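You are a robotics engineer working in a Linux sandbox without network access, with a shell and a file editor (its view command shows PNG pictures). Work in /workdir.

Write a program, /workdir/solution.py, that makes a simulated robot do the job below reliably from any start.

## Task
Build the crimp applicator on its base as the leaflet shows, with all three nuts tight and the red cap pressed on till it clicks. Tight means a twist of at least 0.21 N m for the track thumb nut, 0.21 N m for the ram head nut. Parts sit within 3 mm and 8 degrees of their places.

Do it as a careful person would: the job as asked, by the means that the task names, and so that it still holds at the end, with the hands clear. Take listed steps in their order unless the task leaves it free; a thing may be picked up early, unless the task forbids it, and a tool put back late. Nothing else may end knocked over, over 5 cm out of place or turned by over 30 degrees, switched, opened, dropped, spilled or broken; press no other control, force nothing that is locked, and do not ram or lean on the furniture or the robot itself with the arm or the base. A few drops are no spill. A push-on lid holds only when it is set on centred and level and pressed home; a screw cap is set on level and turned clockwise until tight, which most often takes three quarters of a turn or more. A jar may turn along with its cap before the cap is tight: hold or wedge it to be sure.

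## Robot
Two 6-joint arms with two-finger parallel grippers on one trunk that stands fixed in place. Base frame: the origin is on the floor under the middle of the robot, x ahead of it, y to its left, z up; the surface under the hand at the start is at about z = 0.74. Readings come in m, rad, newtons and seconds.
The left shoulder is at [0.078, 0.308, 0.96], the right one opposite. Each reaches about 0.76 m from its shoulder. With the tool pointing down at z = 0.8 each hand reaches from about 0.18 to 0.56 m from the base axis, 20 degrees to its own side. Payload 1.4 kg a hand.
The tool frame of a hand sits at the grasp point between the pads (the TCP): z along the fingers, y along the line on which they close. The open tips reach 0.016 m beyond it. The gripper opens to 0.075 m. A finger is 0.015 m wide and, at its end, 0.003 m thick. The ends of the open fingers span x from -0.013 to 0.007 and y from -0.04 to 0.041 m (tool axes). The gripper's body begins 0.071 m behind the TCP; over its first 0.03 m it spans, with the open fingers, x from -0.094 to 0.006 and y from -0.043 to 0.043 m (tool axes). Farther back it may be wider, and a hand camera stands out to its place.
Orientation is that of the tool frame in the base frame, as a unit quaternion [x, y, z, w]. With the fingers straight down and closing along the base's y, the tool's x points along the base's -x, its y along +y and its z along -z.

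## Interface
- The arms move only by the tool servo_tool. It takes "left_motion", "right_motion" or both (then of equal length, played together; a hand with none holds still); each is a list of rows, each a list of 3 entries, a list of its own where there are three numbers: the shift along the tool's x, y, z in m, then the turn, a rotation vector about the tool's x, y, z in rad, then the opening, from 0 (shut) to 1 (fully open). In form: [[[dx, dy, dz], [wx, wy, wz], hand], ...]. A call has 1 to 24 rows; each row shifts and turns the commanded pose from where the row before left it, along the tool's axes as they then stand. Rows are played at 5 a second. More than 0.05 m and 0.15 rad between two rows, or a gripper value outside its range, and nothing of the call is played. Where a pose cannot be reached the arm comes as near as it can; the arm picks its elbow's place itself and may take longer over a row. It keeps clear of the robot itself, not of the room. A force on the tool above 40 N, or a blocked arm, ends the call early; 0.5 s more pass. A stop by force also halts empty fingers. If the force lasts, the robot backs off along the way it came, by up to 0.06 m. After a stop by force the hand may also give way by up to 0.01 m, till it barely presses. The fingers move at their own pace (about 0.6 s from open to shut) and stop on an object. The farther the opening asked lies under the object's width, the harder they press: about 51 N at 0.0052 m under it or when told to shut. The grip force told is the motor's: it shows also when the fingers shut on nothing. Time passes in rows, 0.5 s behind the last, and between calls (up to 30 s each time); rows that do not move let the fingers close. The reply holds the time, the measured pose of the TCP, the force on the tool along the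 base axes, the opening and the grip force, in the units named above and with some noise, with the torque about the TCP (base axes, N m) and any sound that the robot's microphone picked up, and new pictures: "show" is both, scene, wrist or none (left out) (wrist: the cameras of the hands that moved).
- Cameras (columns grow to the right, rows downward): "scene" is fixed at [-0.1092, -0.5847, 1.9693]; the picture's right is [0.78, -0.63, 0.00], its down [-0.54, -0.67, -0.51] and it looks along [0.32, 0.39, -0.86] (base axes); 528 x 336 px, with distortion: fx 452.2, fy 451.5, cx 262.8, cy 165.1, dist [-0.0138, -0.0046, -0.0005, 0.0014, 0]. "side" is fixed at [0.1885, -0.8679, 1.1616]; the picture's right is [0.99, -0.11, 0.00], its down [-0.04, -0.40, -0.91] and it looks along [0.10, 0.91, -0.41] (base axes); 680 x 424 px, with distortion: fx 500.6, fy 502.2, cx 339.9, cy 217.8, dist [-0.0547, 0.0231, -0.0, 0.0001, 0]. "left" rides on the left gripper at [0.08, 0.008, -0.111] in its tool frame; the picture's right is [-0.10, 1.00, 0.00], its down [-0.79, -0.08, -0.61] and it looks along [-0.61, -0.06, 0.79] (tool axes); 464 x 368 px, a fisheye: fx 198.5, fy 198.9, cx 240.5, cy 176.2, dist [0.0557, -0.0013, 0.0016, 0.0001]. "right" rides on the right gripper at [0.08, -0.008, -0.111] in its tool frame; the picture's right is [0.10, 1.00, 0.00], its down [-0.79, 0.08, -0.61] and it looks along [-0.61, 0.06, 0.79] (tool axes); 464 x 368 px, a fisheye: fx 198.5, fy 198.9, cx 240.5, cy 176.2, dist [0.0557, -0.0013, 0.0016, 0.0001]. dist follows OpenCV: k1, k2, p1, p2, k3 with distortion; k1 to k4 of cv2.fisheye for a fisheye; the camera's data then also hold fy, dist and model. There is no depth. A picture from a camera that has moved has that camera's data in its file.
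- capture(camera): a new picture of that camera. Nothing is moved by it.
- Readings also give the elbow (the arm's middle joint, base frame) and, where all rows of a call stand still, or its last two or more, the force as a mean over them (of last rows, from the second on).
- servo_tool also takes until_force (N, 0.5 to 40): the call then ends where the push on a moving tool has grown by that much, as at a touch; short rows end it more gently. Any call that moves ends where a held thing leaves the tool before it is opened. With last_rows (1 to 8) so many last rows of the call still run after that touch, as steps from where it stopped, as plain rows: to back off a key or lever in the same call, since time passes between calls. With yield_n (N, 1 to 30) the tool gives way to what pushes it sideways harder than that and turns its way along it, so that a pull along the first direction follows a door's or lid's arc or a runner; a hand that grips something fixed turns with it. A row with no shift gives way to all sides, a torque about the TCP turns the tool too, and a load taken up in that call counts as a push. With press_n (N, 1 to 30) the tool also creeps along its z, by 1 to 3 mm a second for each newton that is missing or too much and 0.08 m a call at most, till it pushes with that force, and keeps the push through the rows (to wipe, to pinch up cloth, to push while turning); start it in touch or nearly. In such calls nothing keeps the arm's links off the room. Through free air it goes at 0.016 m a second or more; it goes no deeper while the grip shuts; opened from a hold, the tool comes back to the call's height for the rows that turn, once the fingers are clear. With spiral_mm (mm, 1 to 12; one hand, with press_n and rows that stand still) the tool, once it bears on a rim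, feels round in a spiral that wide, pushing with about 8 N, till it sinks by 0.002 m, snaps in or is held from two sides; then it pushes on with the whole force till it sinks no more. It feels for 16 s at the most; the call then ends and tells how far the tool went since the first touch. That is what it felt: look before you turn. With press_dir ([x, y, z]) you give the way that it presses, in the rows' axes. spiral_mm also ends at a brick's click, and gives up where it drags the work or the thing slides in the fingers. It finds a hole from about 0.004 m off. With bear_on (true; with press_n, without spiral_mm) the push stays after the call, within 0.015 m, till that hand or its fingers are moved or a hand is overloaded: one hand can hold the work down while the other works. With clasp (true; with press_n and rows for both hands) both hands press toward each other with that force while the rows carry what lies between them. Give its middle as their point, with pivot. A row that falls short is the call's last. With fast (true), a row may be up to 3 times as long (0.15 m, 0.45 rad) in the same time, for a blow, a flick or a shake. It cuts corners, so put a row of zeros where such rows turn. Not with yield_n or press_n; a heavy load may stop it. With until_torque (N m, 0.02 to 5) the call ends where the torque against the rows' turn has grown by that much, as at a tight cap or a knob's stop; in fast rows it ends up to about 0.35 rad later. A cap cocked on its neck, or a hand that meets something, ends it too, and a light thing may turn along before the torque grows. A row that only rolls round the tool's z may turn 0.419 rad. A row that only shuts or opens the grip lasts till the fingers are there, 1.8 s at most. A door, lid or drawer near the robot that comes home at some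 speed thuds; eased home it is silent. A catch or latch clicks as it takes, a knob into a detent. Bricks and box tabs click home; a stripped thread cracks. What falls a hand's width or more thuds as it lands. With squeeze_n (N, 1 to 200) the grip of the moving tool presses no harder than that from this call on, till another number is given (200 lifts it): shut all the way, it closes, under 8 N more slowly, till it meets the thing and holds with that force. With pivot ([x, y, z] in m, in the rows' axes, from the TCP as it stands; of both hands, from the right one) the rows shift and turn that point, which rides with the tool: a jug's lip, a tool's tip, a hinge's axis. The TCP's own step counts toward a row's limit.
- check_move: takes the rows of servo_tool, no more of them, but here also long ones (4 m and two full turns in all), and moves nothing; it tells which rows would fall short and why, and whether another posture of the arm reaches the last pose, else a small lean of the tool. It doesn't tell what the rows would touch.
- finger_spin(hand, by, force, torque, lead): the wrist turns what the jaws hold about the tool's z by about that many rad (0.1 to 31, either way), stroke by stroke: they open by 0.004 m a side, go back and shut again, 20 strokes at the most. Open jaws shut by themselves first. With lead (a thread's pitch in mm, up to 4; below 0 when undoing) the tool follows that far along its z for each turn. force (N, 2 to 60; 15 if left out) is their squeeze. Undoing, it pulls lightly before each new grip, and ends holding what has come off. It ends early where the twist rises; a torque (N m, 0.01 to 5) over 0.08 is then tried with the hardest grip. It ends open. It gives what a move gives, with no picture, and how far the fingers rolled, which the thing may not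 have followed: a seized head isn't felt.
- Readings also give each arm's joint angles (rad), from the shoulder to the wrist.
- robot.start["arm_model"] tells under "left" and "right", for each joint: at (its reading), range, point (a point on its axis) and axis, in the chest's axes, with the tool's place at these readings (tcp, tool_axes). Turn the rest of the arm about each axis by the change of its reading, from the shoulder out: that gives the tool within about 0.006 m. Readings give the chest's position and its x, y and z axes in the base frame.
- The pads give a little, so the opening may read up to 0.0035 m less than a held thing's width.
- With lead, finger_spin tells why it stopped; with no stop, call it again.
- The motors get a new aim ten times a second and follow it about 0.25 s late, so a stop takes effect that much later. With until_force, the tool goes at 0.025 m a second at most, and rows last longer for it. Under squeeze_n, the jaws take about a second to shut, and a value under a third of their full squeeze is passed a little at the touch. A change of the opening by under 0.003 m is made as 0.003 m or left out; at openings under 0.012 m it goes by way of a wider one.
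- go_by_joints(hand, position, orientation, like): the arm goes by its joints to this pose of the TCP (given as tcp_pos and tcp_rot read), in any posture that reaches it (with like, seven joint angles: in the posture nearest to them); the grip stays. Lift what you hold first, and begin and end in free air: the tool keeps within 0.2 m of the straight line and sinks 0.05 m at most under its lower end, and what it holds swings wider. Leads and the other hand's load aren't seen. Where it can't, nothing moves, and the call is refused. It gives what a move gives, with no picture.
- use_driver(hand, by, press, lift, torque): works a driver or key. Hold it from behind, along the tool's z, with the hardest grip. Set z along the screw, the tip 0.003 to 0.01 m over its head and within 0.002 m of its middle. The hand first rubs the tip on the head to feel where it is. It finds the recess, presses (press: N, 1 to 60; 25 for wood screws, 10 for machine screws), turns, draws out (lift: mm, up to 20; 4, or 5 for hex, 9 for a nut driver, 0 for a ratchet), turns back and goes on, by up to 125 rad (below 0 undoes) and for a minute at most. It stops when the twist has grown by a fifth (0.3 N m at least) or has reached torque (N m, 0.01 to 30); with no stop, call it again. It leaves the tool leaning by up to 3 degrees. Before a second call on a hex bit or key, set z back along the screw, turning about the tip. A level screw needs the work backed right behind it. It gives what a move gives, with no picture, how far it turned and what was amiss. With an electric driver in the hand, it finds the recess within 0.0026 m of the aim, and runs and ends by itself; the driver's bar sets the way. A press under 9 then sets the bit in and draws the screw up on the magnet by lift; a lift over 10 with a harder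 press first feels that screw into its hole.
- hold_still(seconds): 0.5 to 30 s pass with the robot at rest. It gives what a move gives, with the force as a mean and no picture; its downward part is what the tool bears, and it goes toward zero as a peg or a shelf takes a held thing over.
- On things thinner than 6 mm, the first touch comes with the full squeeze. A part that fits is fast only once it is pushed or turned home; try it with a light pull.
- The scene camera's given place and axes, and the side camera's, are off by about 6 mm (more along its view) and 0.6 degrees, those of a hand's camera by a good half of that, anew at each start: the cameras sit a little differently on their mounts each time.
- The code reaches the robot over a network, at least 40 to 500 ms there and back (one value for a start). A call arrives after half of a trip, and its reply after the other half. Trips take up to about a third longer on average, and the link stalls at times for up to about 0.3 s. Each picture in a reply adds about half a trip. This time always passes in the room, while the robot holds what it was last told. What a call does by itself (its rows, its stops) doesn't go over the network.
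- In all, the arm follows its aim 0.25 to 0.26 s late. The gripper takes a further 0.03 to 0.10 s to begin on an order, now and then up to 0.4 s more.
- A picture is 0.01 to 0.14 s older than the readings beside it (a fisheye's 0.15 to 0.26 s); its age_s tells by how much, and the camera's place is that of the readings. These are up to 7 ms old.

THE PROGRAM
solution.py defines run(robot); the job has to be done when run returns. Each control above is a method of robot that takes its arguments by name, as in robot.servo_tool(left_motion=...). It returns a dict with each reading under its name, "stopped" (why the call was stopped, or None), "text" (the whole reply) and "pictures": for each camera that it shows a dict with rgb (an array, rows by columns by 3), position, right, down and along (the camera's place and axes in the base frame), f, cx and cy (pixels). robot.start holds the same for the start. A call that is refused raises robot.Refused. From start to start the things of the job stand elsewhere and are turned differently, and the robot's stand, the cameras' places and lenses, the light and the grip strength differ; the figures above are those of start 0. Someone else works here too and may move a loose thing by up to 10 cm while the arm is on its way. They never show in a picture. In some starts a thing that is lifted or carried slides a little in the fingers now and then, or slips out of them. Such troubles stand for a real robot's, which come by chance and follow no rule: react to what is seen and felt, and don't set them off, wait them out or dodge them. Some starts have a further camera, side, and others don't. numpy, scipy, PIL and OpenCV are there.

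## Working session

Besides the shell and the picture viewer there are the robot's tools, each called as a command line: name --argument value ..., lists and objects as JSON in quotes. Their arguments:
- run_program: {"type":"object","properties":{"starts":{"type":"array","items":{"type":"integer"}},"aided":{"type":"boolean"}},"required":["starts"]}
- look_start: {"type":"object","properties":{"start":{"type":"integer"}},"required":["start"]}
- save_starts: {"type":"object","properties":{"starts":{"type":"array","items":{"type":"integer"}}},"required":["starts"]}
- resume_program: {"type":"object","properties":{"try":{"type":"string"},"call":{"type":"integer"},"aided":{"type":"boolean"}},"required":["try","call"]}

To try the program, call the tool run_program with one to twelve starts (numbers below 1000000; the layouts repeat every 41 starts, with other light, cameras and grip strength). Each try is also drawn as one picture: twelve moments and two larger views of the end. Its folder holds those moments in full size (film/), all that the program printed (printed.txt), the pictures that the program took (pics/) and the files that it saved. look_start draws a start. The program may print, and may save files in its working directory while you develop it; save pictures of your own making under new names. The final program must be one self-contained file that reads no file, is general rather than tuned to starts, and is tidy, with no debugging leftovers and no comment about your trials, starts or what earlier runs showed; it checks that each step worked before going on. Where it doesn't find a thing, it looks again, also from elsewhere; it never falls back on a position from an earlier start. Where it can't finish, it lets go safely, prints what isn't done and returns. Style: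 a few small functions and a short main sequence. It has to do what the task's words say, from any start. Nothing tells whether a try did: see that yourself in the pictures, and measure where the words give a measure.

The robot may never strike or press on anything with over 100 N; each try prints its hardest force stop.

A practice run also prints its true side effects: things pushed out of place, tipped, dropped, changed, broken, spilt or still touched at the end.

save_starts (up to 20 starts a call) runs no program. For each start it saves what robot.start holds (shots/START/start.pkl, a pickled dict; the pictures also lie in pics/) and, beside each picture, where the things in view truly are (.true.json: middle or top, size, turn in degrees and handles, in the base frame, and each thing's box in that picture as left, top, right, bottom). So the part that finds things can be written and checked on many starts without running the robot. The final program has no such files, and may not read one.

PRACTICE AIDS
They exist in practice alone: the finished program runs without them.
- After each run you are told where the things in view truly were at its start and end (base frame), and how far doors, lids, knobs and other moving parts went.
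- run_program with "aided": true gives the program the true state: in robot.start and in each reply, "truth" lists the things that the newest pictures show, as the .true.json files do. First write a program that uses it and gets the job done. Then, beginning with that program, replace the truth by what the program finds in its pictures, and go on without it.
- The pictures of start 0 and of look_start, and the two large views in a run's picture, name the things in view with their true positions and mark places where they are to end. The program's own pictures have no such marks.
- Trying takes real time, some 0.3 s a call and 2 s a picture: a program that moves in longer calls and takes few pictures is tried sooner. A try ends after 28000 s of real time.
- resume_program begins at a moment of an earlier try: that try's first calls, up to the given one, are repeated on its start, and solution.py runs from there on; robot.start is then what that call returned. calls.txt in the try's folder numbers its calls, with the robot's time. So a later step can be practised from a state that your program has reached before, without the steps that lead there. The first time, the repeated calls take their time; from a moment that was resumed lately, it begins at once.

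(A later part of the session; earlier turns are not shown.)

```bash
cd /workdir; cat src/n_screwing.py src/p_job.py dev/devtools.py; cat runs/044_start58/printed.txt | tail -5; sed -n 1,5p runs/044_start58/calls.txt
```

```text
# ---------------------------------------------------------------- screwing a nut down

SNUG, TIGHT = 0.18, 0.36
THREAD_TURNS, PITCH = 6.2, 1 * MM
STROKE_SLACK = 11 * MM
STROKE_PACE = np.array([0.05, 0.08, 0.12, 0.15, 0.15, 0.4])


def stroke_rows(joints):
    """How many rows it takes from each posture to the next, for the hand to stay on its arc."""
    return np.abs(np.diff(joints, axis=0) / STROKE_PACE).max(1)


def best_stroke(bench, step):
    """The arm, the hold and the two ends of the stroke that turns the seated nut fastest, well within reach."""
    seat = bench.base @ step.seat
    station = Station(bench, step.kind, seat, bench.things(step), STROKE_SLACK, 10 * MM)
    holds, _, own = grasps(step.kind)
    choices, best = np.flatnonzero(np.arange(len(own)) // len(TILTS) == 1), (np.inf,)
    for side, grasp in itertools.product((0, 1), choices):
        station.check(grasp)
        joints = np.tile(bench.arms[side].joints_for(raised(seat, 3 * MM) @ ROUND @ holds[grasp]), (2, 1))
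        costs, rows = np.tile(station.costs[side, grasp], 2), stroke_rows(joints)
        costs[~((joints[:, 2] > 0.7) & (np.abs(joints[:, 3:5]).max(1) < 1.38))] = np.inf
        for first, count in itertools.product(np.flatnonzero(np.isfinite(costs[:len(ROUND)])), range(1, 14)):
            cost = 3 * (12 + 2 * rows[first:first + count].sum()) / count + costs[first:first + count + 1].max() / 2
            if cost < best[0]:
                best = cost, bench.arms[side], holds[grasp], first * 15 * DEG, (first + count) * 15 * DEG
    if len(best) == 1:
        raise Trouble(f"no hand can turn the {step.kind.name}")
    return best[1:]


class Screwing:
    """A hand at a nut that sits on its thread. Angles are those of the hand about the thread."""

    def __init__(self, bench, step):
        self.bench, self.step, self.width = bench, step, grasps(step.kind)[1][0]
        self.arm, self.hold, self.low, self.high = best_stroke(bench, step)
        note("screw", self.arm.side, self.low / DEG, self.high / DEG, "tilt", np.arccos(-self.hold[2, 2]) / DEG)
        self.seat, self.stops = bench.base @ step.seat, 0

    @property
    def angle(self):
        middle = (self.low + self.high) / 2
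        return middle + heading(inverse(self.seat @ turn("z", middle)) @ self.arm.hand @ inverse(self.hold))

    def hands(self, angles):
        return raised(self.seat, 0.6 * PITCH * max(THREAD_TURNS - 1 - self.bench.turns, 0)) @ turn("z", angles) @ self.hold

    def arc(self, start, end, pace, force=0.0):
        """The motor aims that take the hand from one angle to the other while it bears down with the force."""
        arm, angles = self.arm, np.linspace(start, end, 30)
        rows = np.r_[0, np.cumsum(np.maximum(stroke_rows(arm.joints_for(self.hands(angles))), abs(end - start) / 29 / pace))]
        path = arm.joints_for(self.hands(np.interp(np.linspace(0, rows[-1], int(rows[-1]) + 2), rows, angles)))
        return path[1:] + arm.droop + FRICTION * np.sign(np.diff(path, axis=0)) + [arm.strain(each, -force * UP) for each in path[1:]]

    def regrip(self):
        """Opens the fingers, goes back to the stroke's beginning and shuts them."""
        arm, back, wide = self.arm, self.arc(self.angle, self.high, 0.4), (self.width + STROKE_SLACK) / OPENING
        played = arm.send([backward(arm.sign, arm.aim), *back, back[-1], back[-1]], [wide] * (len(back) + 2) + [0], 0, fast=True)
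        arm.read(arm.reply)
        if not played or abs(arm.width - self.width) > 4 * MM:
            raise Trouble(f"the {self.step.kind.name} is not between the fingers")

    def stroke(self):
        """Turns the nut: fast till it is snug, then slowly. Counts how often in a row the twist has stopped the hand."""
        arm = self.arm
        if self.stops:
            played = arm.send(self.arc(self.high, max(self.low, self.high - 1.2), 0.06, 2), rest=0, until_torque=TIGHT)
        else:
            played = arm.send(self.arc(self.high, self.low, 0.4, 2), rest=0, fast=True, until_torque=SNUG)
        arm.read(arm.reply)
        self.bench.turns += (self.high - self.angle) / (2 * np.pi)
        self.stops = 0 if played else self.stops + 1
        note("   stroke %.0f total %.2f" % ((self.high - self.angle) / DEG, self.bench.turns), self.stops, (inverse(self.hands(0) @ inverse(self.hold)) @ arm.hand @ inverse(self.hold))[:3, 3] / MM, "w %.1f" % (arm.width / MM), arm.force, arm.reply[arm.side + "_ft_torque"])
        if not played and "torque" not in arm.stop:
            raise Trouble(f"the hand is stopped in turning the {self.step.kind.name}")

    def run(self):
        """Screws the nut down till it withstands the twist for tight again and again. Returns the arm that did it."""
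        arm, bench, wide = self.arm, self.bench, self.width + STROKE_SLACK
        view = stand_off(bench, arm, self.hands(self.high), wide)
        self.seat = stud_base(bench, self.step, view) @ self.step.seat
        show(view, self.step.kind.shape, self.seat)
        try:
            arm.glide(self.hands(self.high), pace=6 * MM, grip=wide / OPENING)
            for _ in range(int((THREAD_TURNS + 2) * 2 * np.pi / (self.high - self.low)) + 8):
                self.regrip()
                self.stroke()
                if self.stops >= (3 if bench.turns > THREAD_TURNS - 1.5 else 7):
                    return arm
        finally:
            withdraw(arm, wide)
        raise Trouble(f"the {self.step.kind.name} does not come tight")


# ---------------------------------------------------------------- the job

ATTEMPTS = 8


def fetch(bench, step, attempt):
    """Takes the step's part, setting it down and taking it anew as needed. Returns the arm and the part's spin."""
    for _ in range(6):
        parts = sorted((part for part in bench.loose if part.kind is step.kind and part.merit), key=lambda part: -part.merit)
        if not parts:
            raise Surprise(f"the {step.kind.name} is not to be seen")
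        part = parts[attempt // 2 % len(parts)]
        examine(bench, part, attempt)
        if make_way(bench, part):
            continue
        move = plan(bench, part, step, whim=attempt // 2)
        take(bench, part, move, attempt)
        if move.stopover is None:
            return move.arm, move.spin
        set_down(bench, move.arm, move.stopover)
    raise Trouble(f"the {step.kind.name} does not come to lie as it should")


def notice_drops(bench):
    for arm in bench.arms:
        if arm.load and arm.width < 2 * MM:
            arm.load.at, arm.load.merit, bench.stale = on_table(arm.hand), 0, True
            bench.loose.append(arm.load)
            arm.load = None


def put_in(bench, step, attempt):
    """Brings the step's part into its place from wherever it is. Returns the arm, and whether it felt the seat."""
    arm = next((arm for arm in bench.arms if arm.load), None)
    if arm:
        if bench.stale:
            bench.find_base(arm)
            fit_held(arm, arm.look(), [], swing=5)
        for spins in step.leanings[:, None] @ step.kind.alike:
            best = handiest(bench, arm, raised(bench.base @ step.seat, 2 * MM) @ spins, LEAVING_SLACK, step.descent)
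            if best is not None and (attempt % 2 == 0 or step.kind.is_tall or bench.stale):
                return arm, Mounting(bench, arm, step, spins[best]).run()
        set_aside(bench, arm)
    if bench.stale:
        bench.find_base(bench.arms[0])
        survey(bench)
    arm, spin = fetch(bench, step, attempt)
    return arm, Mounting(bench, arm, step, spin).run()


def carry_out(bench, step):
    """Does one line of the leaflet, and tries again after whatever goes wrong."""
    for attempt in range(ATTEMPTS):
        note("STEP", STEPS.index(step), step.kind.name, "attempt", attempt)
        try:
            if step not in bench.seated:
                arm, felt_home = put_in(bench, step, attempt)
            else:
                arm, felt_home = bench.arms[step.place[1] < 0], False
                bench.find_base(arm)
            if step.kind in NUTS:
                arm, felt_home = Screwing(bench, step).run(), True
            return check_seat(bench, arm, step, felt_home)
        except Trouble as trouble:
            note("TROUBLE", trouble)
            print(f"{step.kind.name}: {trouble}")
            bench.stale |= isinstance(trouble, Surprise)
            notice_drops(bench)
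    raise Trouble(f"gave up on the {step.kind.name}")


def leave(bench):
    """Puts down what a hand still holds and takes both hands clear."""
    for arm in bench.arms:
        with contextlib.suppress(Trouble):
            if arm.load:
                set_aside(bench, arm)
        with contextlib.suppress(Trouble):
            park(arm, bench.obstacles(arm))


import pickle, time, os, sys
np.set_printoptions(precision=2, suppress=True, linewidth=220)
T0 = time.time()
NOTE_FILE, LIMIT = [None], [2600]


def note(*words, **kw):
    if NOTE_FILE[0] is None:
        NOTE_FILE[0] = open("log.txt", "w") if "runs" in os.getcwd() else sys.stdout
    print("%4d" % (time.time() - T0), *words, file=NOTE_FILE[0], flush=True, **kw)


def save(name, rgb):
    cv2.imwrite(name, np.ascontiguousarray(np.clip(rgb, 0, 255).astype(np.uint8)[..., ::-1]))


def tiles(ims, c):
    ims = list(ims)
    while len(ims) % c:
        ims.append(ims[0] * 0)
    return np.vstack([np.hstack(ims[i:i + c]) for i in range(0, len(ims), c)])


def closeup(view, centre, half, things=(), n=400, gamma=0.75, others=()):
    d = unit(np.asarray(centre) - view.eye)
    u = unit(np.cross(d, UP if abs(d[2]) < 0.98 else (1, 0, 0))); v = np.cross(d, u)
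    g = np.linspace(-half, half, n)
    m = view.project(centre + g[None, :, None] * u + g[:, None, None] * v).astype(np.float32)
    im = cv2.remap(view.image, m, None, cv2.INTER_CUBIC)
    im = (255 * (np.clip(im, 0, 255) / 255) ** gamma).astype(np.uint8)
    for k, (shape, at) in enumerate(things):
        P = carry(at, view.visible(shape, at, [t for j, t in enumerate(things) if j != k] + list(others))[0]) - view.eye
        P = P[P @ d > 0.01]
        P = P / (P @ d)[:, None] * norm(centre - view.eye)
        for q in (np.c_[P @ u, P @ v] + half) / (2 * half) * (n - 1):
            if np.abs(q).max() < 2000:
                cv2.circle(im, (int(q[0] * 16), int(q[1] * 16)), 13, ((0, 255, 0), (255, 0, 255), (0, 255, 255))[k % 3], -1, cv2.LINE_AA, 4)
    return im


class Counted:
    def __init__(self, robot, first=0):
        self.robot, self.calls, self.start, self.Refused, self.pics = robot, first, robot.start, robot.Refused, None

    def __getattr__(self, name):
        if name.startswith("__"):
        def call(**kw):
            self.calls += 1
            if time.time() - T0 > LIMIT[0] or os.path.exists("/workdir/STOP"):
                raise SystemExit("time limit")
            return getattr(self.robot, name)(**kw)
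        return call


def checkpoint(name, bench):
    robot = bench.arms[0].robot
    state = dict(calls=robot.calls, pics=getattr(robot, "pics", None) or {s: robot.start["pictures"][s] for s in ("left", "right")}, arms=[{k: v for k, v in a.__dict__.items() if k not in ("robot", "reply", "load", "sight")} for a in bench.arms],
                 base=bench.base, first_base=bench.first_base, boards=bench.boards, loose=[(p.kind.name, p.at, p.merit) for p in bench.loose],
                 seated=[STEPS.index(s) for s in bench.seated], stale=bench.stale)
    if state["pics"]["left"]["rgb"].size > 10:
        state["pics"] = {s: dict(p, rgb=np.zeros_like(p["rgb"])[:1, :1], shape=p["rgb"].shape) for s, p in state["pics"].items()}
    pickle.dump(state, open(f"cp_{name}.pkl", "wb"))
    note("CHECKPOINT", name, robot.calls)


def restore(robot, path):
    state = pickle.load(open(path, "rb")) if isinstance(path, str) else path
    robot = Counted(robot, state["calls"])
    robot.pics = state.get("pics") or {s: pickle.load(open("/workdir/shots/37/start.pkl", "rb"))["pictures"][s] for s in ("left", "right")}
    arms = []
    for d in state["arms"]:
        a = Arm.__new__(Arm); a.heard = ""; a.__dict__.update(d, robot=robot, load=None, reply=robot.start); arms.append(a)
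        pic = robot.pics[a.side]
        a.sight = View(dict(pic, rgb=np.zeros(pic.get("shape", pic["rgb"].shape), np.uint8)), a.told_mount)
    bench = Bench(arms, state["first_base"])
    kinds = {s.kind.name: s.kind for s in STEPS}
    bench.base, bench.boards, bench.stale = state["base"], state["boards"], state.get("stale", False)
    bench.loose = [Part(kinds[n], at, *(rest or [1.0])) for n, at, *rest in state["loose"]]
    bench.seated = [STEPS[i] for i in state["seated"]]
    return bench


def note_parts(bench, parts=None):
    note("parts", " | ".join("%s %.2f %s t%.0f" % (p.kind.name, p.merit, str((carry(inverse(bench.first_base), p.centre)[:2] / MM).round().astype(int).tolist()).replace(" ", ""),
                                                    np.arccos(np.clip(p.at[2, 2], -1, 1)) / DEG) for p in parts or bench.loose))


def truth_note(bench, arm, kind, at):
    same = [t for t in getattr(arm, "truth", None) or [] if kind.name.split()[-1] in t["name"] and kind.name.split()[0] in t["name"]]
    if not same:
        return ""
    t = min(same, key=lambda t: norm(np.array(t["centre"]) - kind.centre(at)))
    return "TRUTH d %s tilt %s/%.0f" % (((kind.centre(at) - t["centre"]) / MM).round(1), t.get("tilt"), np.arccos(np.clip(at[2, 2], -1, 1)) / DEG)


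def mmdeg(step):
    return np.r_[step[:3] / MM, step[3:] / DEG]


IMS = []


def show(view, shape, at, more=(), half=None):
    half = half or max(0.03, 0.6 * norm(np.ptp(shape.bounds, axis=0)))
    IMS.append(closeup(view, carry(at, shape.bounds.mean(0)), half, [(shape, at), *more], 240))
    if "runs" in os.getcwd():
        save("sheet%d.png" % ((len(IMS) - 1) // 24), tiles(IMS[(len(IMS) - 1) // 24 * 24:], 6))


def record(arm, reply):
    arm.truth = reply.get("truth")
    if "runs" in os.getcwd() and hasattr(arm.robot, "calls"):
        picture = dict(reply["pictures"][arm.side])
        picture["rgb"] = cv2.imencode(".png", picture["rgb"])[1]
        with open("views.pkl", "ab") as f:
            pickle.dump(dict(call=arm.robot.calls, side=arm.side, picture=picture, at=arm.hand @ arm.mount, hand=arm.hand, width=arm.width, truth=reply.get("truth"),
                             load=arm.load and (arm.load.kind.name, arm.load.in_hand)), f)


def recorded(run):
    out = []
    with open(f"/workdir/runs/{run}/views.pkl", "rb") as f:
        while True:
            try:
                d = pickle.load(f)
            except EOFError:
                return out
            d["picture"]["rgb"] = cv2.imdecode(d["picture"]["rgb"], 1)
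            out.append(d)


def as_view(d):
    return View(d["picture"], d["at"], [(hand_shape(round(d["width"] / MM)), d["hand"])])


def held_truth(arm, base):
    truth, kind = getattr(arm, "truth", None) or [], arm.load.kind
    tb = [t for t in truth if "base" in t["name"]]
    same = [t for t in truth if kind.name.split()[-1] in t["name"] and kind.name.split()[0] in t["name"]]
    if tb and same:
        tb = shift(*tb[0]["centre"][:2], TABLE_Z) @ turn("z", (tb[0]["yaw"] + 90) * DEG)
        mine = kind.centre(inverse(base) @ arm.hand @ arm.load.in_hand)
        note("  TRUE error", min((mine - carry(inverse(tb), np.array(t["centre"])) for t in same), key=norm) / MM)
feed lever: the feed lever is not under the hand
ram: the ram is not where it was
ram: the ram is not where it was
ram: the ram is not where it was
done
1 0.8 s go_by_joints
2 2.5 s servo_tool
3 3.4 s go_by_joints
4 5.3 s servo_tool
5 9.1 s servo_tool
```

```bash
cd /workdir; ls v | head -30; grep -n "STEP 13" -A14 runs/044_start58/log.txt | cut -c1-260 | grep -v "^.\{0,12\}search" | head -60
```

```text
a.png
b.png
basepar.pkl
c.png
d.png
fit7.pkl
leaf.pkl
nutfits.pkl
341: 847 STEP 13 ram attempt 0
342- 856   choices 40 [(0.53, 0.32, 0.38, 'f', 91), (0.53, 0.32, 0.37, 'f', 91), (0.53, 0.32, 0.37, 'f', 91), (0.48, 0.27, 0.34, 'f', 96)]
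343- 856   examined ram 0.32 like 0.38 292 moved 29.8 False TRUTH d [  9.6 -10.3 -13.8] tilt 78/92
344- 856 TROUBLE the ram is not where it was
345: 856 STEP 13 ram attempt 1
347- 873 board 0.6681171212795124 [ 0.23  0.02  0.   -0.    0.    0.01]
348- 888 board 0.49636705740103776 [-0.07 -0.14 -0.01 -0.    0.01 -0.1 ]
349- 900 parts ram 0.63 [-11,-169] t77 | wire crimper 1.05 [43,-286] t0 | insulation crimper 0.94 [42,-356] t0 | wire dial 0.89 [-164,-268] t4 | insulation dial 1.09 [-46,-218] t3 | guard 0.88 [-87,-346] t0 | head nut 0.83 [-232,-428] t23
350- 911   choices 42 [(0.67, 0.23, 0.31, 'f', 80), (0.64, 0.19, 0.33, 'f', 79), (0.63, 0.2, 0.3, 'f', 83), (0.63, 0.19, 0.3, 'f', 78)]
351- 911   examined ram 0.23 like 0.31 466 moved 2.9 False TRUTH d [ 24.2 -39.3   7.6] tilt 78/81
352- 911 TROUBLE the ram is not where it was
353: 911 STEP 13 ram attempt 2
355- 928 board 0.6472752780211873 [-0.21  0.09 -0.   -0.   -0.   -0.  ]
356- 943 board 0.4974814985719066 [ 0.06  0.18  0.    0.   -0.    0.07]
357- 954 parts ram 0.53 [-36,-154] t45 | wire crimper 1.06 [43,-285] t0 | insulation crimper 0.92 [43,-355] t0 | wire dial 0.82 [-164,-268] t2 | insulation dial 1.10 [-46,-218] t6 | guard 0.85 [-87,-346] t0 | head nut 0.84 [-233,-428] t23
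358- 965   choices 42 [(0.74, 0.27, 0.33, 'f', 91), (0.72, 0.26, 0.32, 'f', 92), (0.72, 0.26, 0.3, 'f', 91), (0.69, 0.25, 0.29, 'f', 90)]
359- 965   examined ram 0.27 like 0.33 448 moved 32.7 False TRUTH d [ 27.8 -34.2   1. ] tilt 78/92
360- 965 TROUBLE the ram is not where it was
361: 965 STEP 13 ram attempt 3
363- 982 board 0.6925976646061432 [ 0.19 -0.25  0.   -0.    0.    0.04]
364- 998 board 0.5016632221524309 [ 0.13 -0.35 -0.    0.    0.   -0.01]
365-1009 parts ram 0.73 [-41,-126] t79 | wire crimper 1.05 [43,-286] t0 | insulation crimper 0.92 [43,-356] t0 | wire dial 0.86 [-164,-268] t2 | insulation dial 1.08 [-45,-218] t3 | guard 0.86 [-87,-346] t0 | head nut 0.88 [-231,-427] t22
366-1020   choices 42 [(1.19, 0.45, 0.67, 'f', 78), (1.19, 0.45, 0.67, 'f', 78), (1.19, 0.45, 0.68, 'f', 78), (1.15, 0.45, 0.67, 'f', 78)]
367-1020   examined ram 0.45 like 0.67 413 moved 1.8 False TRUTH d [-7.4  3.3  0.3] tilt 78/78
368-1022 plan ram share 0.0 lean 0 14.1 [('right', 6, 2, 60.0, 0, [0.37, 0.03, 0.75], [0.0, 1.0, 0.1]), ('left', 5, 2, -60.0, 0, [0.51, -0.13, 0.78], [0.0, 0.0, 1.0])]
369-1026   hover 0.45 like 0.68 225 [ 0.22 -0.57  0.96 -0.42 -0.54 -0.36]
370-1027    reach [ 1.28 -0.63  0.74  0.01  0.49  0.05] [-1.8 -0.4 -0.2]
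371-1027   shut [ 0.16 -0.58  0.93  0.06  0.26  0.12] width 19.7 of 20.0
372-1028   held 0.44 like 0.62 197 [-0.08  0.08  0.28  0.14  0.44 -0.18]
373-1030   lifted [-0.06 -0.09 38.27 -0.08  0.05  0.06] [ 1.7  0.2 -4.9] w 19.7
374-1034   slid? 0.38/0.63 0.38/0.63 [ 0.22 -0.34  0.18  0.09  0.1   0.37]
375-1034   held 0.38 like 0.63 194 [ 0.25 -0.34  0.13  0.06  0.07  0.39]
```

run_program --starts '[30,33,26,9]' --aided true

```text
start 30: the program ran to its end; ended at 772 s after 359 calls; force stops 0; side effects: none; picture: runs/045_start30/film.png
truly, at the start (base frame, m): applicator base middle [0.585, -0.03, 0.778], turned -90.0 degrees; track spacer middle [0.391, 0.21, 0.752], turned 65.0 degrees; drag washer middle [0.495, 0.21, 0.752], turned -90.0 degrees; track spacer middle [0.447, 0.098, 0.75], turned 4.0 degrees; drag washer middle [0.568, 0.344, 0.752], turned 107.0 degrees; feed track middle [0.44, 0.305, 0.753], turned -90.0 degrees; strip guide middle [0.51, 0.305, 0.752], turned -90.0 degrees; pivot bush middle [0.63, 0.174, 0.754], turned -171.0 degrees; feed lever middle [0.531, 0.388, 0.75], turned 179.0 degrees; applicator ram middle [0.586, -0.225, 0.8], turned -90.0 degrees; wire anvil middle [0.412, -0.191, 0.761], turned 33.0 degrees; wire crimper middle [0.627, -0.315, 0.779], turned -90.0 degrees; insulation anvil middle [0.378, -0.432, 0.753], turned -110.0 degrees; insulation crimper middle [0.627, -0.385, 0.779], turned -90.0 degrees; wire dial middle [0.497, -0.181, 0.753], turned -32.0 degrees; insulation dial middle [0.482, -0.299, 0.753], turned 116.0 degrees
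truly, at the end (base frame, m): applicator base middle [0.585, -0.03, 0.778], turned -90.0 degrees; track spacer middle [0.391, 0.21, 0.752], turned 65.0 degrees; drag washer middle [0.495, 0.21, 0.752], turned -90.0 degrees; track spacer middle [0.447, 0.098, 0.75], turned 4.0 degrees; drag washer middle [0.568, 0.344, 0.752], turned 107.0 degrees; feed track middle [0.44, 0.305, 0.753], turned -90.0 degrees; strip guide middle [0.51, 0.305, 0.752], turned -90.0 degrees; pivot bush middle [0.622, 0.04, 0.764], turned 171.0 degrees; feed lever middle [0.621, 0.013, 0.775], turned -90.0 degrees; applicator ram middle [0.586, -0.225, 0.8], turned -90.0 degrees; wire anvil middle [0.582, -0.08, 0.773], turned 90.0 degrees; wire crimper middle [0.627, -0.315, 0.779], turned -90.0 degrees; insulation anvil middle [0.56, -0.08, 0.773], turned 90.0 degrees; insulation crimper middle [0.627, -0.385, 0.779], turned -90.0 degrees; wire dial middle [0.497, -0.181, 0.753], turned -32.0 degrees; insulation dial middle [0.482, -0.299, 0.753], turned 116.0 degrees
feed lever: the base is not where it was
feed lever: the base is not where it was
feed lever: the base is not where it was
feed lever: the base is not where it was
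feed lever: the base is not where it was
feed lever: the base is not where it was
feed lever: the base is not where it was
feed lever: the feed lever is not in its seat
NOT DONE gave up on the feed lever

start 33: the program ran to its end; ended at 1157 s after 408 calls; force stops 0; side effects: none; picture: runs/045_start33/film.png
truly, at the start (base frame, m): applicator base middle [0.535, 0.02, 0.778], turned -90.0 degrees; track spacer middle [0.341, 0.25, 0.752], turned -158.0 degrees; drag washer middle [0.445, 0.26, 0.752], turned -90.0 degrees; track spacer middle [0.553, 0.15, 0.75], turned 6.0 degrees; drag washer middle [0.547, 0.437, 0.749], turned -33.0 degrees; feed track middle [0.342, 0.343, 0.752], turned 124.0 degrees; strip guide middle [0.46, 0.355, 0.752], turned -90.0 degrees; pivot bush middle [0.664, 0.095, 0.746], turned 163.0 degrees; feed lever middle [0.597, 0.322, 0.753], turned -119.0 degrees; applicator ram middle [0.469, -0.189, 0.761], turned -166.0 degrees; wire anvil middle [0.455, -0.249, 0.761], turned -136.0 degrees; wire crimper middle [0.577, -0.265, 0.779], turned -90.0 degrees; insulation anvil middle [0.471, -0.332, 0.761], turned 102.0 degrees; insulation crimper middle [0.577, -0.335, 0.779], turned -90.0 degrees; wire dial middle [0.346, -0.173, 0.752], turned -139.0 degrees; insulation dial middle [0.366, -0.26, 0.753], turned 133.0 degrees
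truly, at the end (base frame, m): applicator base middle [0.535, 0.02, 0.778], turned -90.0 degrees; track spacer middle [0.341, 0.25, 0.752], turned -158.0 degrees; drag washer middle [0.445, 0.26, 0.752], turned -90.0 degrees; track spacer middle [0.553, 0.15, 0.75], turned 6.0 degrees; drag washer middle [0.547, 0.437, 0.749], turned -33.0 degrees; feed track middle [0.342, 0.343, 0.752], turned 124.0 degrees; strip guide middle [0.46, 0.355, 0.752], turned -90.0 degrees; pivot bush middle [0.571, 0.09, 0.764], turned 168.0 degrees; feed lever middle [0.597, 0.322, 0.753], turned -119.0 degrees; applicator ram middle [0.469, -0.189, 0.761], turned -166.0 degrees; wire anvil middle [0.532, -0.03, 0.773], turned 90.0 degrees; wire crimper middle [0.577, -0.265, 0.779], turned -90.0 degrees; insulation anvil middle [0.471, -0.332, 0.761], turned 102.0 degrees; insulation crimper middle [0.577, -0.335, 0.779], turned -90.0 degrees; wire dial middle [0.346, -0.173, 0.752], turned -139.0 degrees; insulation dial middle [0.366, -0.26, 0.753], turned 133.0 degrees
insulation anvil: the insulation anvil is not under the hand
insulation anvil: the insulation anvil is not under the hand
insulation anvil: no grasp takes the insulation anvil to its place
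insulation anvil: the insulation anvil is not where it was
insulation anvil: the insulation anvil is not under the hand
insulation anvil: no grasp takes the insulation anvil to its place
insulation anvil: the insulation anvil is not where it was
insulation anvil: the insulation anvil is not under the hand
NOT DONE gave up on the insulation anvil

start 26: the program ran to its end; ended at 2186 s after 902 calls; force stops 0; side effects: none; picture: runs/045_start26/film.png
truly, at the start (base frame, m): applicator base middle [0.485, -0.03, 0.778], turned -90.0 degrees; track spacer middle [0.335, 0.21, 0.756], turned -90.0 degrees; drag washer middle [0.393, 0.199, 0.752], turned -104.0 degrees; track spacer middle [0.355, 0.154, 0.756], turned -177.0 degrees; drag washer middle [0.304, 0.15, 0.752], turned 162.0 degrees; feed track middle [0.34, 0.305, 0.753], turned -90.0 degrees; strip guide middle [0.41, 0.305, 0.752], turned -90.0 degrees; pivot bush middle [0.527, 0.21, 0.754], turned -90.0 degrees; feed lever middle [0.475, 0.332, 0.753], turned 134.0 degrees; applicator ram middle [0.406, -0.183, 0.761], turned -14.0 degrees; wire anvil middle [0.336, -0.2, 0.761], turned -127.0 degrees; wire crimper middle [0.527, -0.315, 0.779], turned -90.0 degrees; insulation anvil middle [0.354, -0.434, 0.761], turned 40.0 degrees; insulation crimper middle [0.527, -0.385, 0.779], turned -90.0 degrees; wire dial middle [0.295, -0.284, 0.752], turned -155.0 degrees; insulation dial middle [0.376, -0.283, 0.753], turned -96.0 degrees
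truly, at the end (base frame, m): applicator base middle [0.485, -0.03, 0.778], turned -90.0 degrees; track spacer middle [0.47, -0.009, 0.766], turned 155.0 degrees; drag washer middle [0.47, -0.01, 0.794], turned -79.0 degrees; track spacer middle [0.469, 0.05, 0.766], turned -156.0 degrees; drag washer middle [0.47, 0.05, 0.794], turned -115.0 degrees; feed track middle [0.469, 0.01, 0.779], turned -90.0 degrees; strip guide middle [0.47, 0.021, 0.786], turned 90.0 degrees; pivot bush middle [0.521, 0.041, 0.764], turned -130.0 degrees; feed lever middle [0.521, 0.014, 0.775], turned -90.0 degrees; applicator ram middle [0.489, -0.08, 0.824], turned -90.0 degrees; wire anvil middle [0.482, -0.08, 0.773], turned 90.0 degrees; wire crimper middle [0.481, -0.08, 0.826], turned -90.0 degrees; insulation anvil middle [0.46, -0.08, 0.773], turned -90.0 degrees; insulation crimper middle [0.459, -0.08, 0.826], turned -90.0 degrees; wire dial middle [0.515, -0.08, 0.847], turned -52.0 degrees; insulation dial middle [0.515, -0.08, 0.857], turned -45.0 degrees
insulation dial: the right arm was stopped
head nut: the head nut is not where it was
head nut: the head nut is not where it was
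head nut: the head nut is not where it was
head nut: the fingers missed their hold
head nut: no grasp takes the head nut to its place
head nut: no grasp takes the head nut to its place
head nut: no grasp takes the head nut to its place
head nut: no grasp takes the head nut to its place
NOT DONE gave up on the head nut

start 9: the program ran to its end; ended at 1986 s after 899 calls; force stops 0; side effects: none; picture: runs/045_start9/film.png
truly, at the start (base frame, m): applicator base middle [0.585, -0.03, 0.778], turned -90.0 degrees; track spacer middle [0.418, 0.208, 0.756], turned -42.0 degrees; drag washer middle [0.495, 0.21, 0.752], turned -90.0 degrees; track spacer middle [0.496, 0.122, 0.756], turned 75.0 degrees; drag washer middle [0.394, 0.169, 0.749], turned -161.0 degrees; feed track middle [0.413, 0.281, 0.753], turned -156.0 degrees; strip guide middle [0.51, 0.305, 0.752], turned -90.0 degrees; pivot bush middle [0.627, 0.21, 0.754], turned -90.0 degrees; feed lever middle [0.39, 0.378, 0.749], turned -88.0 degrees; applicator ram middle [0.586, -0.225, 0.8], turned -90.0 degrees; wire anvil middle [0.498, -0.195, 0.761], turned -145.0 degrees; wire crimper middle [0.627, -0.315, 0.779], turned -90.0 degrees; insulation anvil middle [0.53, -0.349, 0.761], turned 42.0 degrees; insulation crimper middle [0.627, -0.385, 0.779], turned -90.0 degrees; wire dial middle [0.498, -0.245, 0.753], turned 67.0 degrees; insulation dial middle [0.396, -0.258, 0.752], turned 134.0 degrees
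truly, at the end (base frame, m): applicator base middle [0.585, -0.03, 0.778], turned -90.0 degrees; track spacer middle [0.57, -0.01, 0.766], turned 2.0 degrees; drag washer middle [0.571, 0.05, 0.794], turned -165.0 degrees; track spacer middle [0.57, 0.05, 0.766], turned 89.0 degrees; drag washer middle [0.57, -0.01, 0.794], turned 90.0 degrees; feed track middle [0.569, 0.008, 0.779], turned -90.0 degrees; strip guide middle [0.569, 0.02, 0.786], turned -90.0 degrees; pivot bush middle [0.621, 0.04, 0.764], turned -104.0 degrees; feed lever middle [0.62, 0.013, 0.775], turned -90.0 degrees; applicator ram middle [0.59, -0.079, 0.824], turned -92.0 degrees; wire anvil middle [0.582, -0.08, 0.773], turned -89.0 degrees; wire crimper middle [0.582, -0.079, 0.827], turned -92.0 degrees; insulation anvil middle [0.56, -0.08, 0.773], turned -90.0 degrees; insulation crimper middle [0.56, -0.079, 0.827], turned -92.0 degrees; wire dial middle [0.616, -0.08, 0.847], turned 6.0 degrees; insulation dial middle [0.616, -0.08, 0.857], turned -153.0 degrees
insulation anvil: the insulation anvil does not go in
done
```

```bash
cd /workdir; cat dev/ls.py; python dev/ls.py 045
```

```text
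import sys,re,glob
# short summary of a run's log
for d in sorted(glob.glob('/workdir/runs/%s*'%sys.argv[1])):
    print('=====',d.split('/')[-1])
    out=[];cur=None
    for l in open(d+'/log.txt'):
        t,_,r=l.strip().partition(' ')
        r=r.strip()
        if r.startswith('STEP'):
            if cur: print(cur)
            w=r.split(); cur='%s %s.%s %s:'%(t,w[1],w[-1],' '.join(w[2:-2]))
        elif cur is None:
            if r.startswith(('outlier','TROUBLE')): print(t,r)
        elif r.startswith('examined'): cur+=' ex%s/%s'%(re.search(r' (\d\.\d\d) ',r).group(1)[1:],re.search(r'like (\S+)',r).group(1)[1:])
        elif r.startswith('plan'): cur+=' pl%s[%s]'%(re.search(r' (\d+\.\d) \[',r).group(1),''.join(x[0].upper() for x in re.findall(r"'(left|right)'",r)))
        elif r.startswith('hover'): cur+=' hv%s/%s'%(r.split()[1][1:],r.split()[3][1:])
        elif r.startswith('held'): cur+=' h%s'%r.split()[1][1:]
        elif r.startswith('depth by'): cur+=' d'+r.split()[-1]
        elif r.startswith('TRUE'): cur+=' E%.0f'%max(abs(float(x)) for x in r[r.index('[')+1:-1].split()[:2])
        elif r.startswith('peck'): cur+=' p'
        elif r.startswith('lower'): cur+=' L%s'%re.search(r'h (-?\d+\.\d)',r).group(1)
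        elif r.startswith('press'): cur+=' P%s'%r.split()[1]
        elif r.startswith('stroke'): cur=re.sub(r' S[\d.]+/\d+$','',cur)+' S%s/%s'%(r.split()[3],r.split()[4])
        elif r.startswith('seat'): 
            v=[float(x) for x in r[r.rindex('[')+1:r.rindex(']')].split()]; cur+=' s%.2f/%.2f'%(v[0],max(v[1:]))
        elif r.startswith('TROUBLE'): cur+=' !!'+r[8:]
        elif r.startswith('stopped') and 'torque' not in r: cur+=' <'+r[9:60]+'>'
        elif r.startswith("['heard"): cur+=' '+r[9:30]
        elif r.startswith('touched'): cur+=' TOUCH'
        elif r.startswith('base moved'): cur+=' '+r
        elif r.startswith('screw'): cur+=' screw%s,%.0f,t%.0f'%(r.split()[1][0],float(r.split()[3])-float(r.split()[2]),float(r.split()[5]))
        elif r.startswith('rake '): cur+=' RAKE'
        elif r.startswith('set down'): cur+=' DOWN'
        elif r.startswith('not at rest'): cur+=' ~'
        elif r.startswith('board'): cur+=' B%.2f'%float(r.split()[1])
        elif r.startswith('END'): cur+='\n'+t+' END'
    print(cur)
===== 045_start26
77 0.0 pivot bush: B0.73 B0.47 ex.48/.85 pl2.5[L] hv.55/.83 h.42 h.28 E1 h.31 E1 p h.35 E1 d1.8 p h.32 E1 d1.8 p h.35 E1 d2.0 p h.33 E1 d2.1 p L-2.8 s0.36/0.25
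204 1.0 wire anvil: ex.63/.80 pl10.0[RR] hv.62/.71 h.54 h.69 DOWN ex.43/.72 pl5.7[R] hv.62/.71 h.51 h.54 E0 h.58 E1 p s0.39/0.28
262 2.0 insulation anvil: ex.46/.60 pl1.8[R] hv.43/.49 h.52 ~ h.41 E0 h.44 E1 p h.52 E1 d1.4 p h.55 E1 d1.4 p s0.60/0.53
306 3.0 feed lever: ex.59/.89 pl4.2[L] hv.58/.86 h.5 h.47 E0 h.49 E0 p s0.58/0.53
337 4.0 track spacer: ex.32/.71 pl1.2[L] hv.4/.72 h.33 h.36 E0 p L-1.5 s0.40/0.42
370 5.0 track spacer: ex.30/.63 pl1.5[L] hv.23/.57 h.3 h.44 E0 p p L-2.0 s0.38/0.37
407 6.0 red cap: ex.55/.85 pl3.6[L] hv.63/.84 h.5 h.61 h.54 p h.46 d1.2 p snap'] P5 s0.55/0.40
439 7.0 feed track: ex.31/.70 pl2.4[L] hv.36/.74 h.37 h.46 E0 p L18.2 L-2.1 s0.51/0.36
470 8.0 strip guide: ex.53/.81 pl6.3[L] hv.56/.72 h.48 h.45 E0 p p L10.9 L-2.1 s0.49/0.28
509 9.0 drag washer: ex.51/.84 pl3.3[L] hv.46/.82 h.32 h.42 E1 p L-1.8 s0.31/0.29
541 10.0 drag washer: ex.55/.85 pl3.6[L] hv.56/.87 h.41 h.27 E1 p L-2.3 s0.29/0.24
573 11.0 thumb nut: ex.47/.79 pl0.6[L] hv.6/.88 h.45 h.43 p h.35 d5.8 screwl,195,t8 S6.08/3 s0.36/0.15
692 12.0 thumb nut: ex.51/.83 pl0.9[L] hv.58/.89 h.46 h.32 p h.23 d5.9 screwr,195,t8 S6.15/3 s0.35/0.25
819 13.0 ram: ex.35/.63 pl12.0[RL] hv.35/.58 h.32 h.39 DOWN ex.31/.62 pl6.6[L] hv.25/.52 h.3 h.35 E1 p p h.33 E1 d1.1 p L3.8 L-1.3 s0.34/0.21
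894 14.0 wire crimper: ex.62/.82 pl2.9[R] hv.66/.70 h.47 h.61 E3 h.61 E3 p h.6 E2 d1.3 p h.62 E2 d1.4 p h.6 E2 d1.4 p h.65 E2 d1.2 p p h.61 E2 d1.3 p h.62 E3 d1.3 p h.63 E2 d1.3 h.67 E3 p h.59 E3 d1.5 p L-2.4 s0.45/0.45
950 15.0 insulation crimper: ex.42/.67 pl2.3[R] hv.48/.62 h.38 h.58 E2 h.54 E2 p L-2.0 s0.45/0.39
977 16.0 wire dial: ex.54/.82 pl4.0[R] hv.58/.81 h.52 h.54 E0 p p L0.5 s0.42/0.27
1007 17.0 insulation dial: ex.55/.85 pl3.2[R] hv.64/.91 h.56 <stopped in row 5 (right hand): the held thing left > !!the right arm was stopped
1023 17.1 insulation dial: B0.76 B0.53 ex.58/.85 pl3.2[R] hv.65/.92 h.56 h.44 E1 p p p p L-1.0 s0.33/0.34
1142 18.0 guard: ex.71/.83 pl5.2[R] hv.5/.83 h.46 h.4 h.48 p L0.8 s0.52/0.59
1181 19.0 head nut: ex.18/.38 !!the head nut is not where it was
1190 19.1 head nut: B0.76 B0.54 ex.54/.48 !!the head nut is not where it was
1237 19.2 head nut: B0.75 B0.54 ex.24/.29 !!the head nut is not where it was
1311 19.3 head nut: B0.76 B0.54 ex.25/.52 pl20.0[R] hv.31/.73 TOUCH !!the fingers missed their hold
1393 19.4 head nut: ex.33/.71 !!no grasp takes the head nut to its place
1400 19.5 head nut: ex.59/.71 !!no grasp takes the head nut to its place
1405 19.6 head nut: ex.63/.73 !!no grasp takes the head nut to its place
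1411 19.7 head nut: ex.72/.78 !!no grasp takes the head nut to its place
1417 END
===== 045_start30
74 0.0 pivot bush: B0.67 B0.40 ex.64/.86 pl6.1[L] hv.59/.81 h.44 h.56 E1 h.54 E1 p L-1.0 s0.53/0.26
170 1.0 wire anvil: ex.61/.83 pl5.7[R] hv.62/.70 h.54 h.59 E1 h.51 E0 p s0.37/0.27
198 2.0 insulation anvil: ex.35/.61 pl1.9[R] hv.46/.65 h.41 h.42 E1 h.49 E1 p h.42 E1 d0.6 p h.36 E1 d0.6 p h.4 E0 d0.5 p h.41 E1 d0.6 p s0.55/0.66 s0.43/0.16
248 3.0 feed lever: ex.61/.81 pl16.4[LR] pl13.3[LR] hv.7/.85 h.55 h.51 DOWN ex.73/.89 pl9.7[R] pl6.7[R] hv.6/.82 h.52 h.48 E1 h.42 E1 p L7.9 L6.4 L3.8 !!the base is not where it was
311 3.1 feed lever: h.49 ~ h.53 E2 h.31 E2 p L10.4 L8.6 L7.9 L5.7 !!the base is not where it was
336 3.2 feed lever: h.5 h.52 E1 h.52 E1 p L7.4 L5.8 L4.4 !!the base is not where it was
359 3.3 feed lever: h.49 ~ h.52 E1 h.35 E2 p p p L10.5 L9.3 L16.8 L15.3 h.0 E7 d-0.2 h.54 E1 p !!the base is not where it was
394 3.4 feed lever: h.52 !!the base is not where it was
403 3.5 feed lever: h.51 h.54 E2 h.55 E2 p L7.0 L5.6 L4.1 !!the base is not where it was
426 3.6 feed lever: h.52 ~ h.57 E1 h.44 E2 p L8.5 L9.6 L8.1 L5.4 !!the base is not where it was
453 3.7 feed lever: h.53 ~ h.54 E1 h.51 E1 p L7.9 L6.5 L4.2 h.0 E6 d11.3 h.55 E1 p L8.0 L6.0 L4.0 h.0 E6 d11.4 h.58 E2 p L7.0 L5.1 L3.5 h.0 E7 d13.6 s0.00/0.88 s0.49/0.15 !!the feed lever is not in its seat
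513 END
===== 045_start33
78 0.0 pivot bush: B0.72 B0.51 ex.74/.88 pl6.2[L] hv.67/.85 h.49 h.58 E1 h.51 E0 p p p p p p p p h.57 E0 p L-0.6 s0.64/0.39
240 1.0 wire anvil: ex.62/.78 pl11.6[RR] hv.65/.77 h.54 h.68 DOWN ex.61/.80 pl5.6[R] hv.63/.71 h.6 h.54 E1 h.58 E1 p s0.42/0.30
291 2.0 insulation anvil: ex.62/.71 pl8.2[RR] hv.28/0.10 !!the insulation anvil is not under the hand
303 2.1 insulation anvil: ex.62/.73 pl7.5[RR] hv.0/.00 !!the insulation anvil is not under the hand
314 2.2 insulation anvil: B0.71 B0.51 ex.49/.63 !!no grasp takes the insulation anvil to its place
432 2.3 insulation anvil: ex.39/.42 !!the insulation anvil is not where it was
440 2.4 insulation anvil: B0.71 B0.51 ex.42/.44 pl21.3[RL] hv.16/0.16 !!the insulation anvil is not under the hand
565 2.5 insulation anvil: ex.37/.44 !!no grasp takes the insulation anvil to its place
574 2.6 insulation anvil: ex.29/.47 RAKE hv.32/.54 ex.42/.41 RAKE hv.17/0.07 ex.10/.14 !!the insulation anvil is not where it was
619 2.7 insulation anvil: B0.72 B0.51 ex.34/.41 pl5.9[R] hv.0/.00 !!the insulation anvil is not under the hand
738 END
===== 045_start9
74 0.0 pivot bush: B0.72 B0.43 ex.66/.87 pl6.0[L] hv.56/.80 h.52 h.54 E1 h.57 E1 p L-0.8 s0.53/0.21
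209 1.0 wire anvil: ex.61/.78 pl5.7[R] hv.53/.64 h.59 h.55 E1 h.57 E1 p s0.39/0.28
235 2.0 insulation anvil: ex.47/.66 pl5.1[R] hv.45/.61 h.37 h.34 E2 h.42 E3 p h.43 E3 d4.5 L4.3 L4.2 h.44 E2 d4.5 h.43 E2 p h.42 E3 d4.3 L4.2 L4.0 h.39 E2 d4.4 h.37 E2 p h.4 E2 d4.3 L4.1 L4.0 h.39 E2 d4.2 !!the insulation anvil does not go in
292 2.1 insulation anvil: h.59 DOWN ex.43/.65 pl2.2[R] hv.48/.68 h.54 h.55 E1 h.55 E0 p h.46 E1 d2.0 p h.47 E1 d2.3 p h.44 E1 d2.1 p h.44 E1 d2.1 p s0.61/0.70 s0.56/0.17
347 3.0 feed lever: ex.65/.88 pl16.1[LL] pl13.2[LR] hv.6/.86 h.55 h.56 DOWN ex.65/.90 pl12.8[R] pl6.9[R] hv.59/.79 h.5 h.56 E1 h.68 E0 p h.0 E1 d5.2 L11.8 L6.9 L5.5 L3.1 L2.1 s0.00/0.00 s0.65/0.14
416 4.0 track spacer: ex.43/.72 pl3.5[L] hv.57/.85 h.47 h.46 E1 p p p p p L-0.0 s0.45/0.30
456 5.0 track spacer: ex.47/.70 pl3.8[L] hv.52/.68 h.44 h.46 E1 p L-1.1 s0.40/0.29
487 6.0 red cap: ex.65/.84 pl5.8[L] hv.61/.80 h.4 h.51 h.46 p P5 P8 snap'] P11 s0.37/0.33
515 7.0 feed track: ex.47/.80 pl9.9[R] hv.35/.54 h.52 h.21 E1 p p L-0.1 s0.21/0.34 s0.41/0.26
555 8.0 strip guide: ex.63/.82 pl13.3[L] hv.71/.81 h.64 h.61 E1 p p p p p p p p h.61 E1 p L-0.5 s0.59/0.30
610 9.0 drag washer: ex.65/.89 pl6.6[L] hv.69/.85 h.54 h.49 E0 p p p p p p p p L-1.0 s0.58/0.35
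655 10.0 drag washer: ex.46/.87 pl6.3[R] hv.5/.66 h.49 h.45 E1 p p p p L0.4 s0.56/0.36
694 11.0 thumb nut: ex.48/.78 pl2.7[L] hv.6/.83 h.5 h.46 p p screwl,75,t30 S6.25/3 s0.46/0.21
890 12.0 thumb nut: ex.54/.82 pl3.0[L] hv.6/.83 h.42 h.39 p p p p p p p p h.38 p screwr,90,t38 S6.12/3 s0.40/0.17
1102 13.0 ram: ex.60/.74 pl2.4[R] hv.66/.80 h.51 h.51 E0 p L0.4 s0.68/0.44
1133 14.0 wire crimper: ex.52/.79 pl4.4[R] hv.65/.73 h.52 h.61 E2 h.63 E2 p L-1.6 s0.55/0.35
1161 15.0 insulation crimper: ex.48/.62 pl4.8[R] hv.52/.63 h.34 h.5 E2 h.55 E2 p p p p p p p p h.49 E2 p p p p p L-0.9 s0.49/0.35
1227 16.0 wire dial: ex.64/.87 pl5.2[R] hv.57/.85 h.49 h.46 E1 p p L-1.3 s0.44/0.29
1256 17.0 insulation dial: ex.50/.86 pl8.1[R] hv.62/.78 h.44 h.5 E1 p L0.0 s0.51/0.27
1282 18.0 guard: ex.62/.81 pl5.9[R] hv.55/.85 h.43 h.45 h.42 p L0.3 s0.54/0.46
1311 19.0 head nut: ex.46/.69 pl3.5[R] hv.31/.45 h.37 h.51 p h.5 d-0.5 p h.52 d-0.4 p h.53 d-0.5 p screwr,75,t45 S6.12/3 s0.49/0.25
1581 END
```

```bash
cd /workdir; grep -n "STEP 3 feed lever attempt 0" -A52 runs/045_start30/log.txt | cut -c1-200; ls runs/045_start30
```

```text
106: 248 STEP 3 feed lever attempt 0
107- 256   choices 6 [(1.41, 0.61, 0.81, 'f', 30), (1.24, 0.52, 0.73, 'f', 30), (0.83, 0.22, 0.42, 'L', 0), (0.78, 0.23, 0.49, 'f', 5)]
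108- 256   examined feed lever 0.61 like 0.81 217 moved 2.7 False TRUTH d [ 12.2 -12.3  -0.5] tilt 31/31
109- 257 plan feed lever share 0.3 lean 10 16.4 [('left', 0, 0, -15.0, 0, [0.42, -0.01, 0.74], [0.0, 0.0, 1.0]), ('right', 2, 3, -45.0, 0, [0.62, -0.01, 0.77], [0.2, 0.0, 1.0])]
110- 257 plan feed lever share 0.3 lean 13 13.3 [('left', 0, 0, -15.0, 0, [0.42, -0.01, 0.74], [0.0, 0.0, 1.0]), ('right', 0, 3, -45.0, 0, [0.62, -0.01, 0.77], [0.2, 0.0, 1.0])]
111- 262   hover 0.7 like 0.85 116 [ 1.14 -1.16 -0.28  0.42 -0.41  0.54]
112- 263    reach [-0.81  1.49 -1.93  0.07 -0.15  0.12] [-1.4  0.   0.8]
113- 264    reach [-0.79  0.3  -1.76  0.07 -0.09  0.03] [ 0.8 -0.4  0.2]
114- 264    reach [-0.55  0.36 -1.29  0.07 -0.28 -0.24] [1.6 0.8 4.5]
115- 265   shut [-0.54  0.94 -1.45 -0.11 -0.18 -0.23] width 19.5 of 20.0
116- 267   held 0.55 like 0.78 100 [ 0.67 -0.57 -0.14 -0.21  0.26  0.48]
117- 268   lifted [-3.01  0.12 29.6  -0.01  0.8   0.09] [-1.  -0.5 -1.4] w 19.3
118- 272   held 0.51 like 0.82 96 [-0.06 -0.05 -0.09  0.06 -0.   -0.07]
119- 274   set down [-3.02  2.08 -2.12  0.42  0.48  0.11] [0.2 0.1 3.9]
120- 281   choices 6 [(1.96, 0.73, 0.89, 'L', 0), (1.77, 0.74, 0.89, 'f', 0), (1.73, 0.61, 0.79, 'L', 0), (1.73, 0.73, 0.89, 'L', 0)]
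121- 281   examined feed lever 0.73 like 0.89 204 moved 2.3 True TRUTH d [ -0.1 -11.   -0.3] tilt 0/0
122- 282 plan feed lever share 0.0 lean 10 9.7 [('right', 2, 3, -45.0, 0, [0.62, -0.01, 0.77], [0.2, 0.0, 1.0])]
123- 282 plan feed lever share 0.0 lean 13 6.7 [('right', 0, 3, -45.0, 0, [0.62, -0.01, 0.77], [0.2, 0.0, 1.0])]
124- 287   hover 0.6 like 0.82 95 [-0.06  1.83 -0.97 -0.06 -0.23  0.17]
125- 289    reach [ 0.18 -0.5  -0.68  0.11 -0.09  0.12] [-0.4 -2.2  0.2]
126- 289   shut [ 0.49 -0.53 -0.07  0.15 -0.16  0.16] width 19.0 of 20.0
127- 290   held 0.52 like 0.76 62 [-0.97  0.06  0.18  0.03 -1.24  0.11]
128- 291   lifted [-3.2  -2.9  31.72 -0.77  0.76  0.05] [ 0.6 -0.1 -3.4] w 19.0
129- 296   base first 0.14 385 [-0.48  2.35  0.54  0.21 -0.13  0.3 ]
130- 296   base 0.34 399 [ 4.53  1.66  0.72 -0.01  0.04  0.12]
131- 296   held 0.48 like 0.68 60 [ 0.76  0.02  0.09 -0.07  1.32  0.07]
132- 296   TRUE error [0.12 0.67 0.48]
133- 298   base first 0.31 239 [ 1.42  1.91 -0.28  0.12 -0.68 -0.98]
134- 298   base 0.44 264 [ 2.3   1.42 -0.06  0.07  0.14  0.17]
135- 298   slid? 0.42/0.59 0.52/0.47 [ 6.62 -0.18  0.6   0.18 13.52  0.64]
136- 298   held 0.42 like 0.59 42 [-0.05 -0.03 -0.29  0.07 -0.26  0.08]
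137- 298   TRUE error [0.06 1.47 0.7 ]
138- 300   peck aim [ 0.05 -0.15 -0.05] got [-1.86 -0.84 -0.18] h -10.4 F [-5.5 -2.   1.5]
139- 302   lower [-3.09  1.93  0.12] h 7.9 F [ 0.8 -1.1  5.4]
140- 305   lower [-3.12  2.79  0.17] h 6.4 F [-1.9 -1.9  5.6]
141- 308   lower [-3.23  3.35  0.13] h 3.8 F [-4.8 -3.4  9. ]
142- 309   base first 0.12 82 [ 0.55  0.13 -0.36 -0.31  0.02 -0.22]
143- 309   base 0.24 60 [-3.24 -0.24 -0.66  0.08  0.17 -0.14]
144- 311 TROUBLE the base is not where it was
145- 311 STEP 3 feed lever attempt 1
146- 315 search 0.332886453998382 0.40851553406726154 443 [ 0.59 -0.05  0.74]
147- 317   held 0.49 like 0.69 60 [ 0.32 -0.06 -0.29  0.02  0.03 -0.1 ]
148- 320   not at rest [-0.01 -0.01 -0.62  0.02 -0.02 -0.01]
149- 321   base first 0.3 364 [ 1.46  1.51 -0.15  0.01 -0.44 -0.12]
150- 321   base 0.38 367 [ 1.93  0.91  0.34 -0.07 -0.03  0.21]
151- 321   held 0.53 like 0.70 60 [ 0.01  0.07  0.59 -0.06  0.43 -0.05]
152- 321   TRUE error [0.47 1.57 0.39]
153- 323   base 0.38 260 [0.86 0.94 0.4  0.22 0.   0.19]
154- 323   slid? 0.31/0.74 0.41/0.63 [-3.62  0.01 -2.65  0.2   6.51 -0.16]
155- 323   held 0.31 like 0.74 24 [-1.74 -0.1  -0.45  0.07 -0.74 -0.14]
156- 323   TRUE error [0.33 1.91 1.53]
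157- 324   peck aim [ 0.05 -0.15 -0.05] got [ 0.15 -0.84 -0.09] h -8.5 F [-5.2 -1.3  1.2]
158- 326   lower [-0.25  1.39  0.13] h 10.4 F [0.9 0.2 3.9]
calls.txt
cp_0.pkl
cp_1.pkl
cp_2.pkl
cp_start.pkl
film
film.png
log.txt
pics
printed.txt
sheet0.png
sheet1.png
sheet2.png
solution.py
truth.pkl
views.pkl
```

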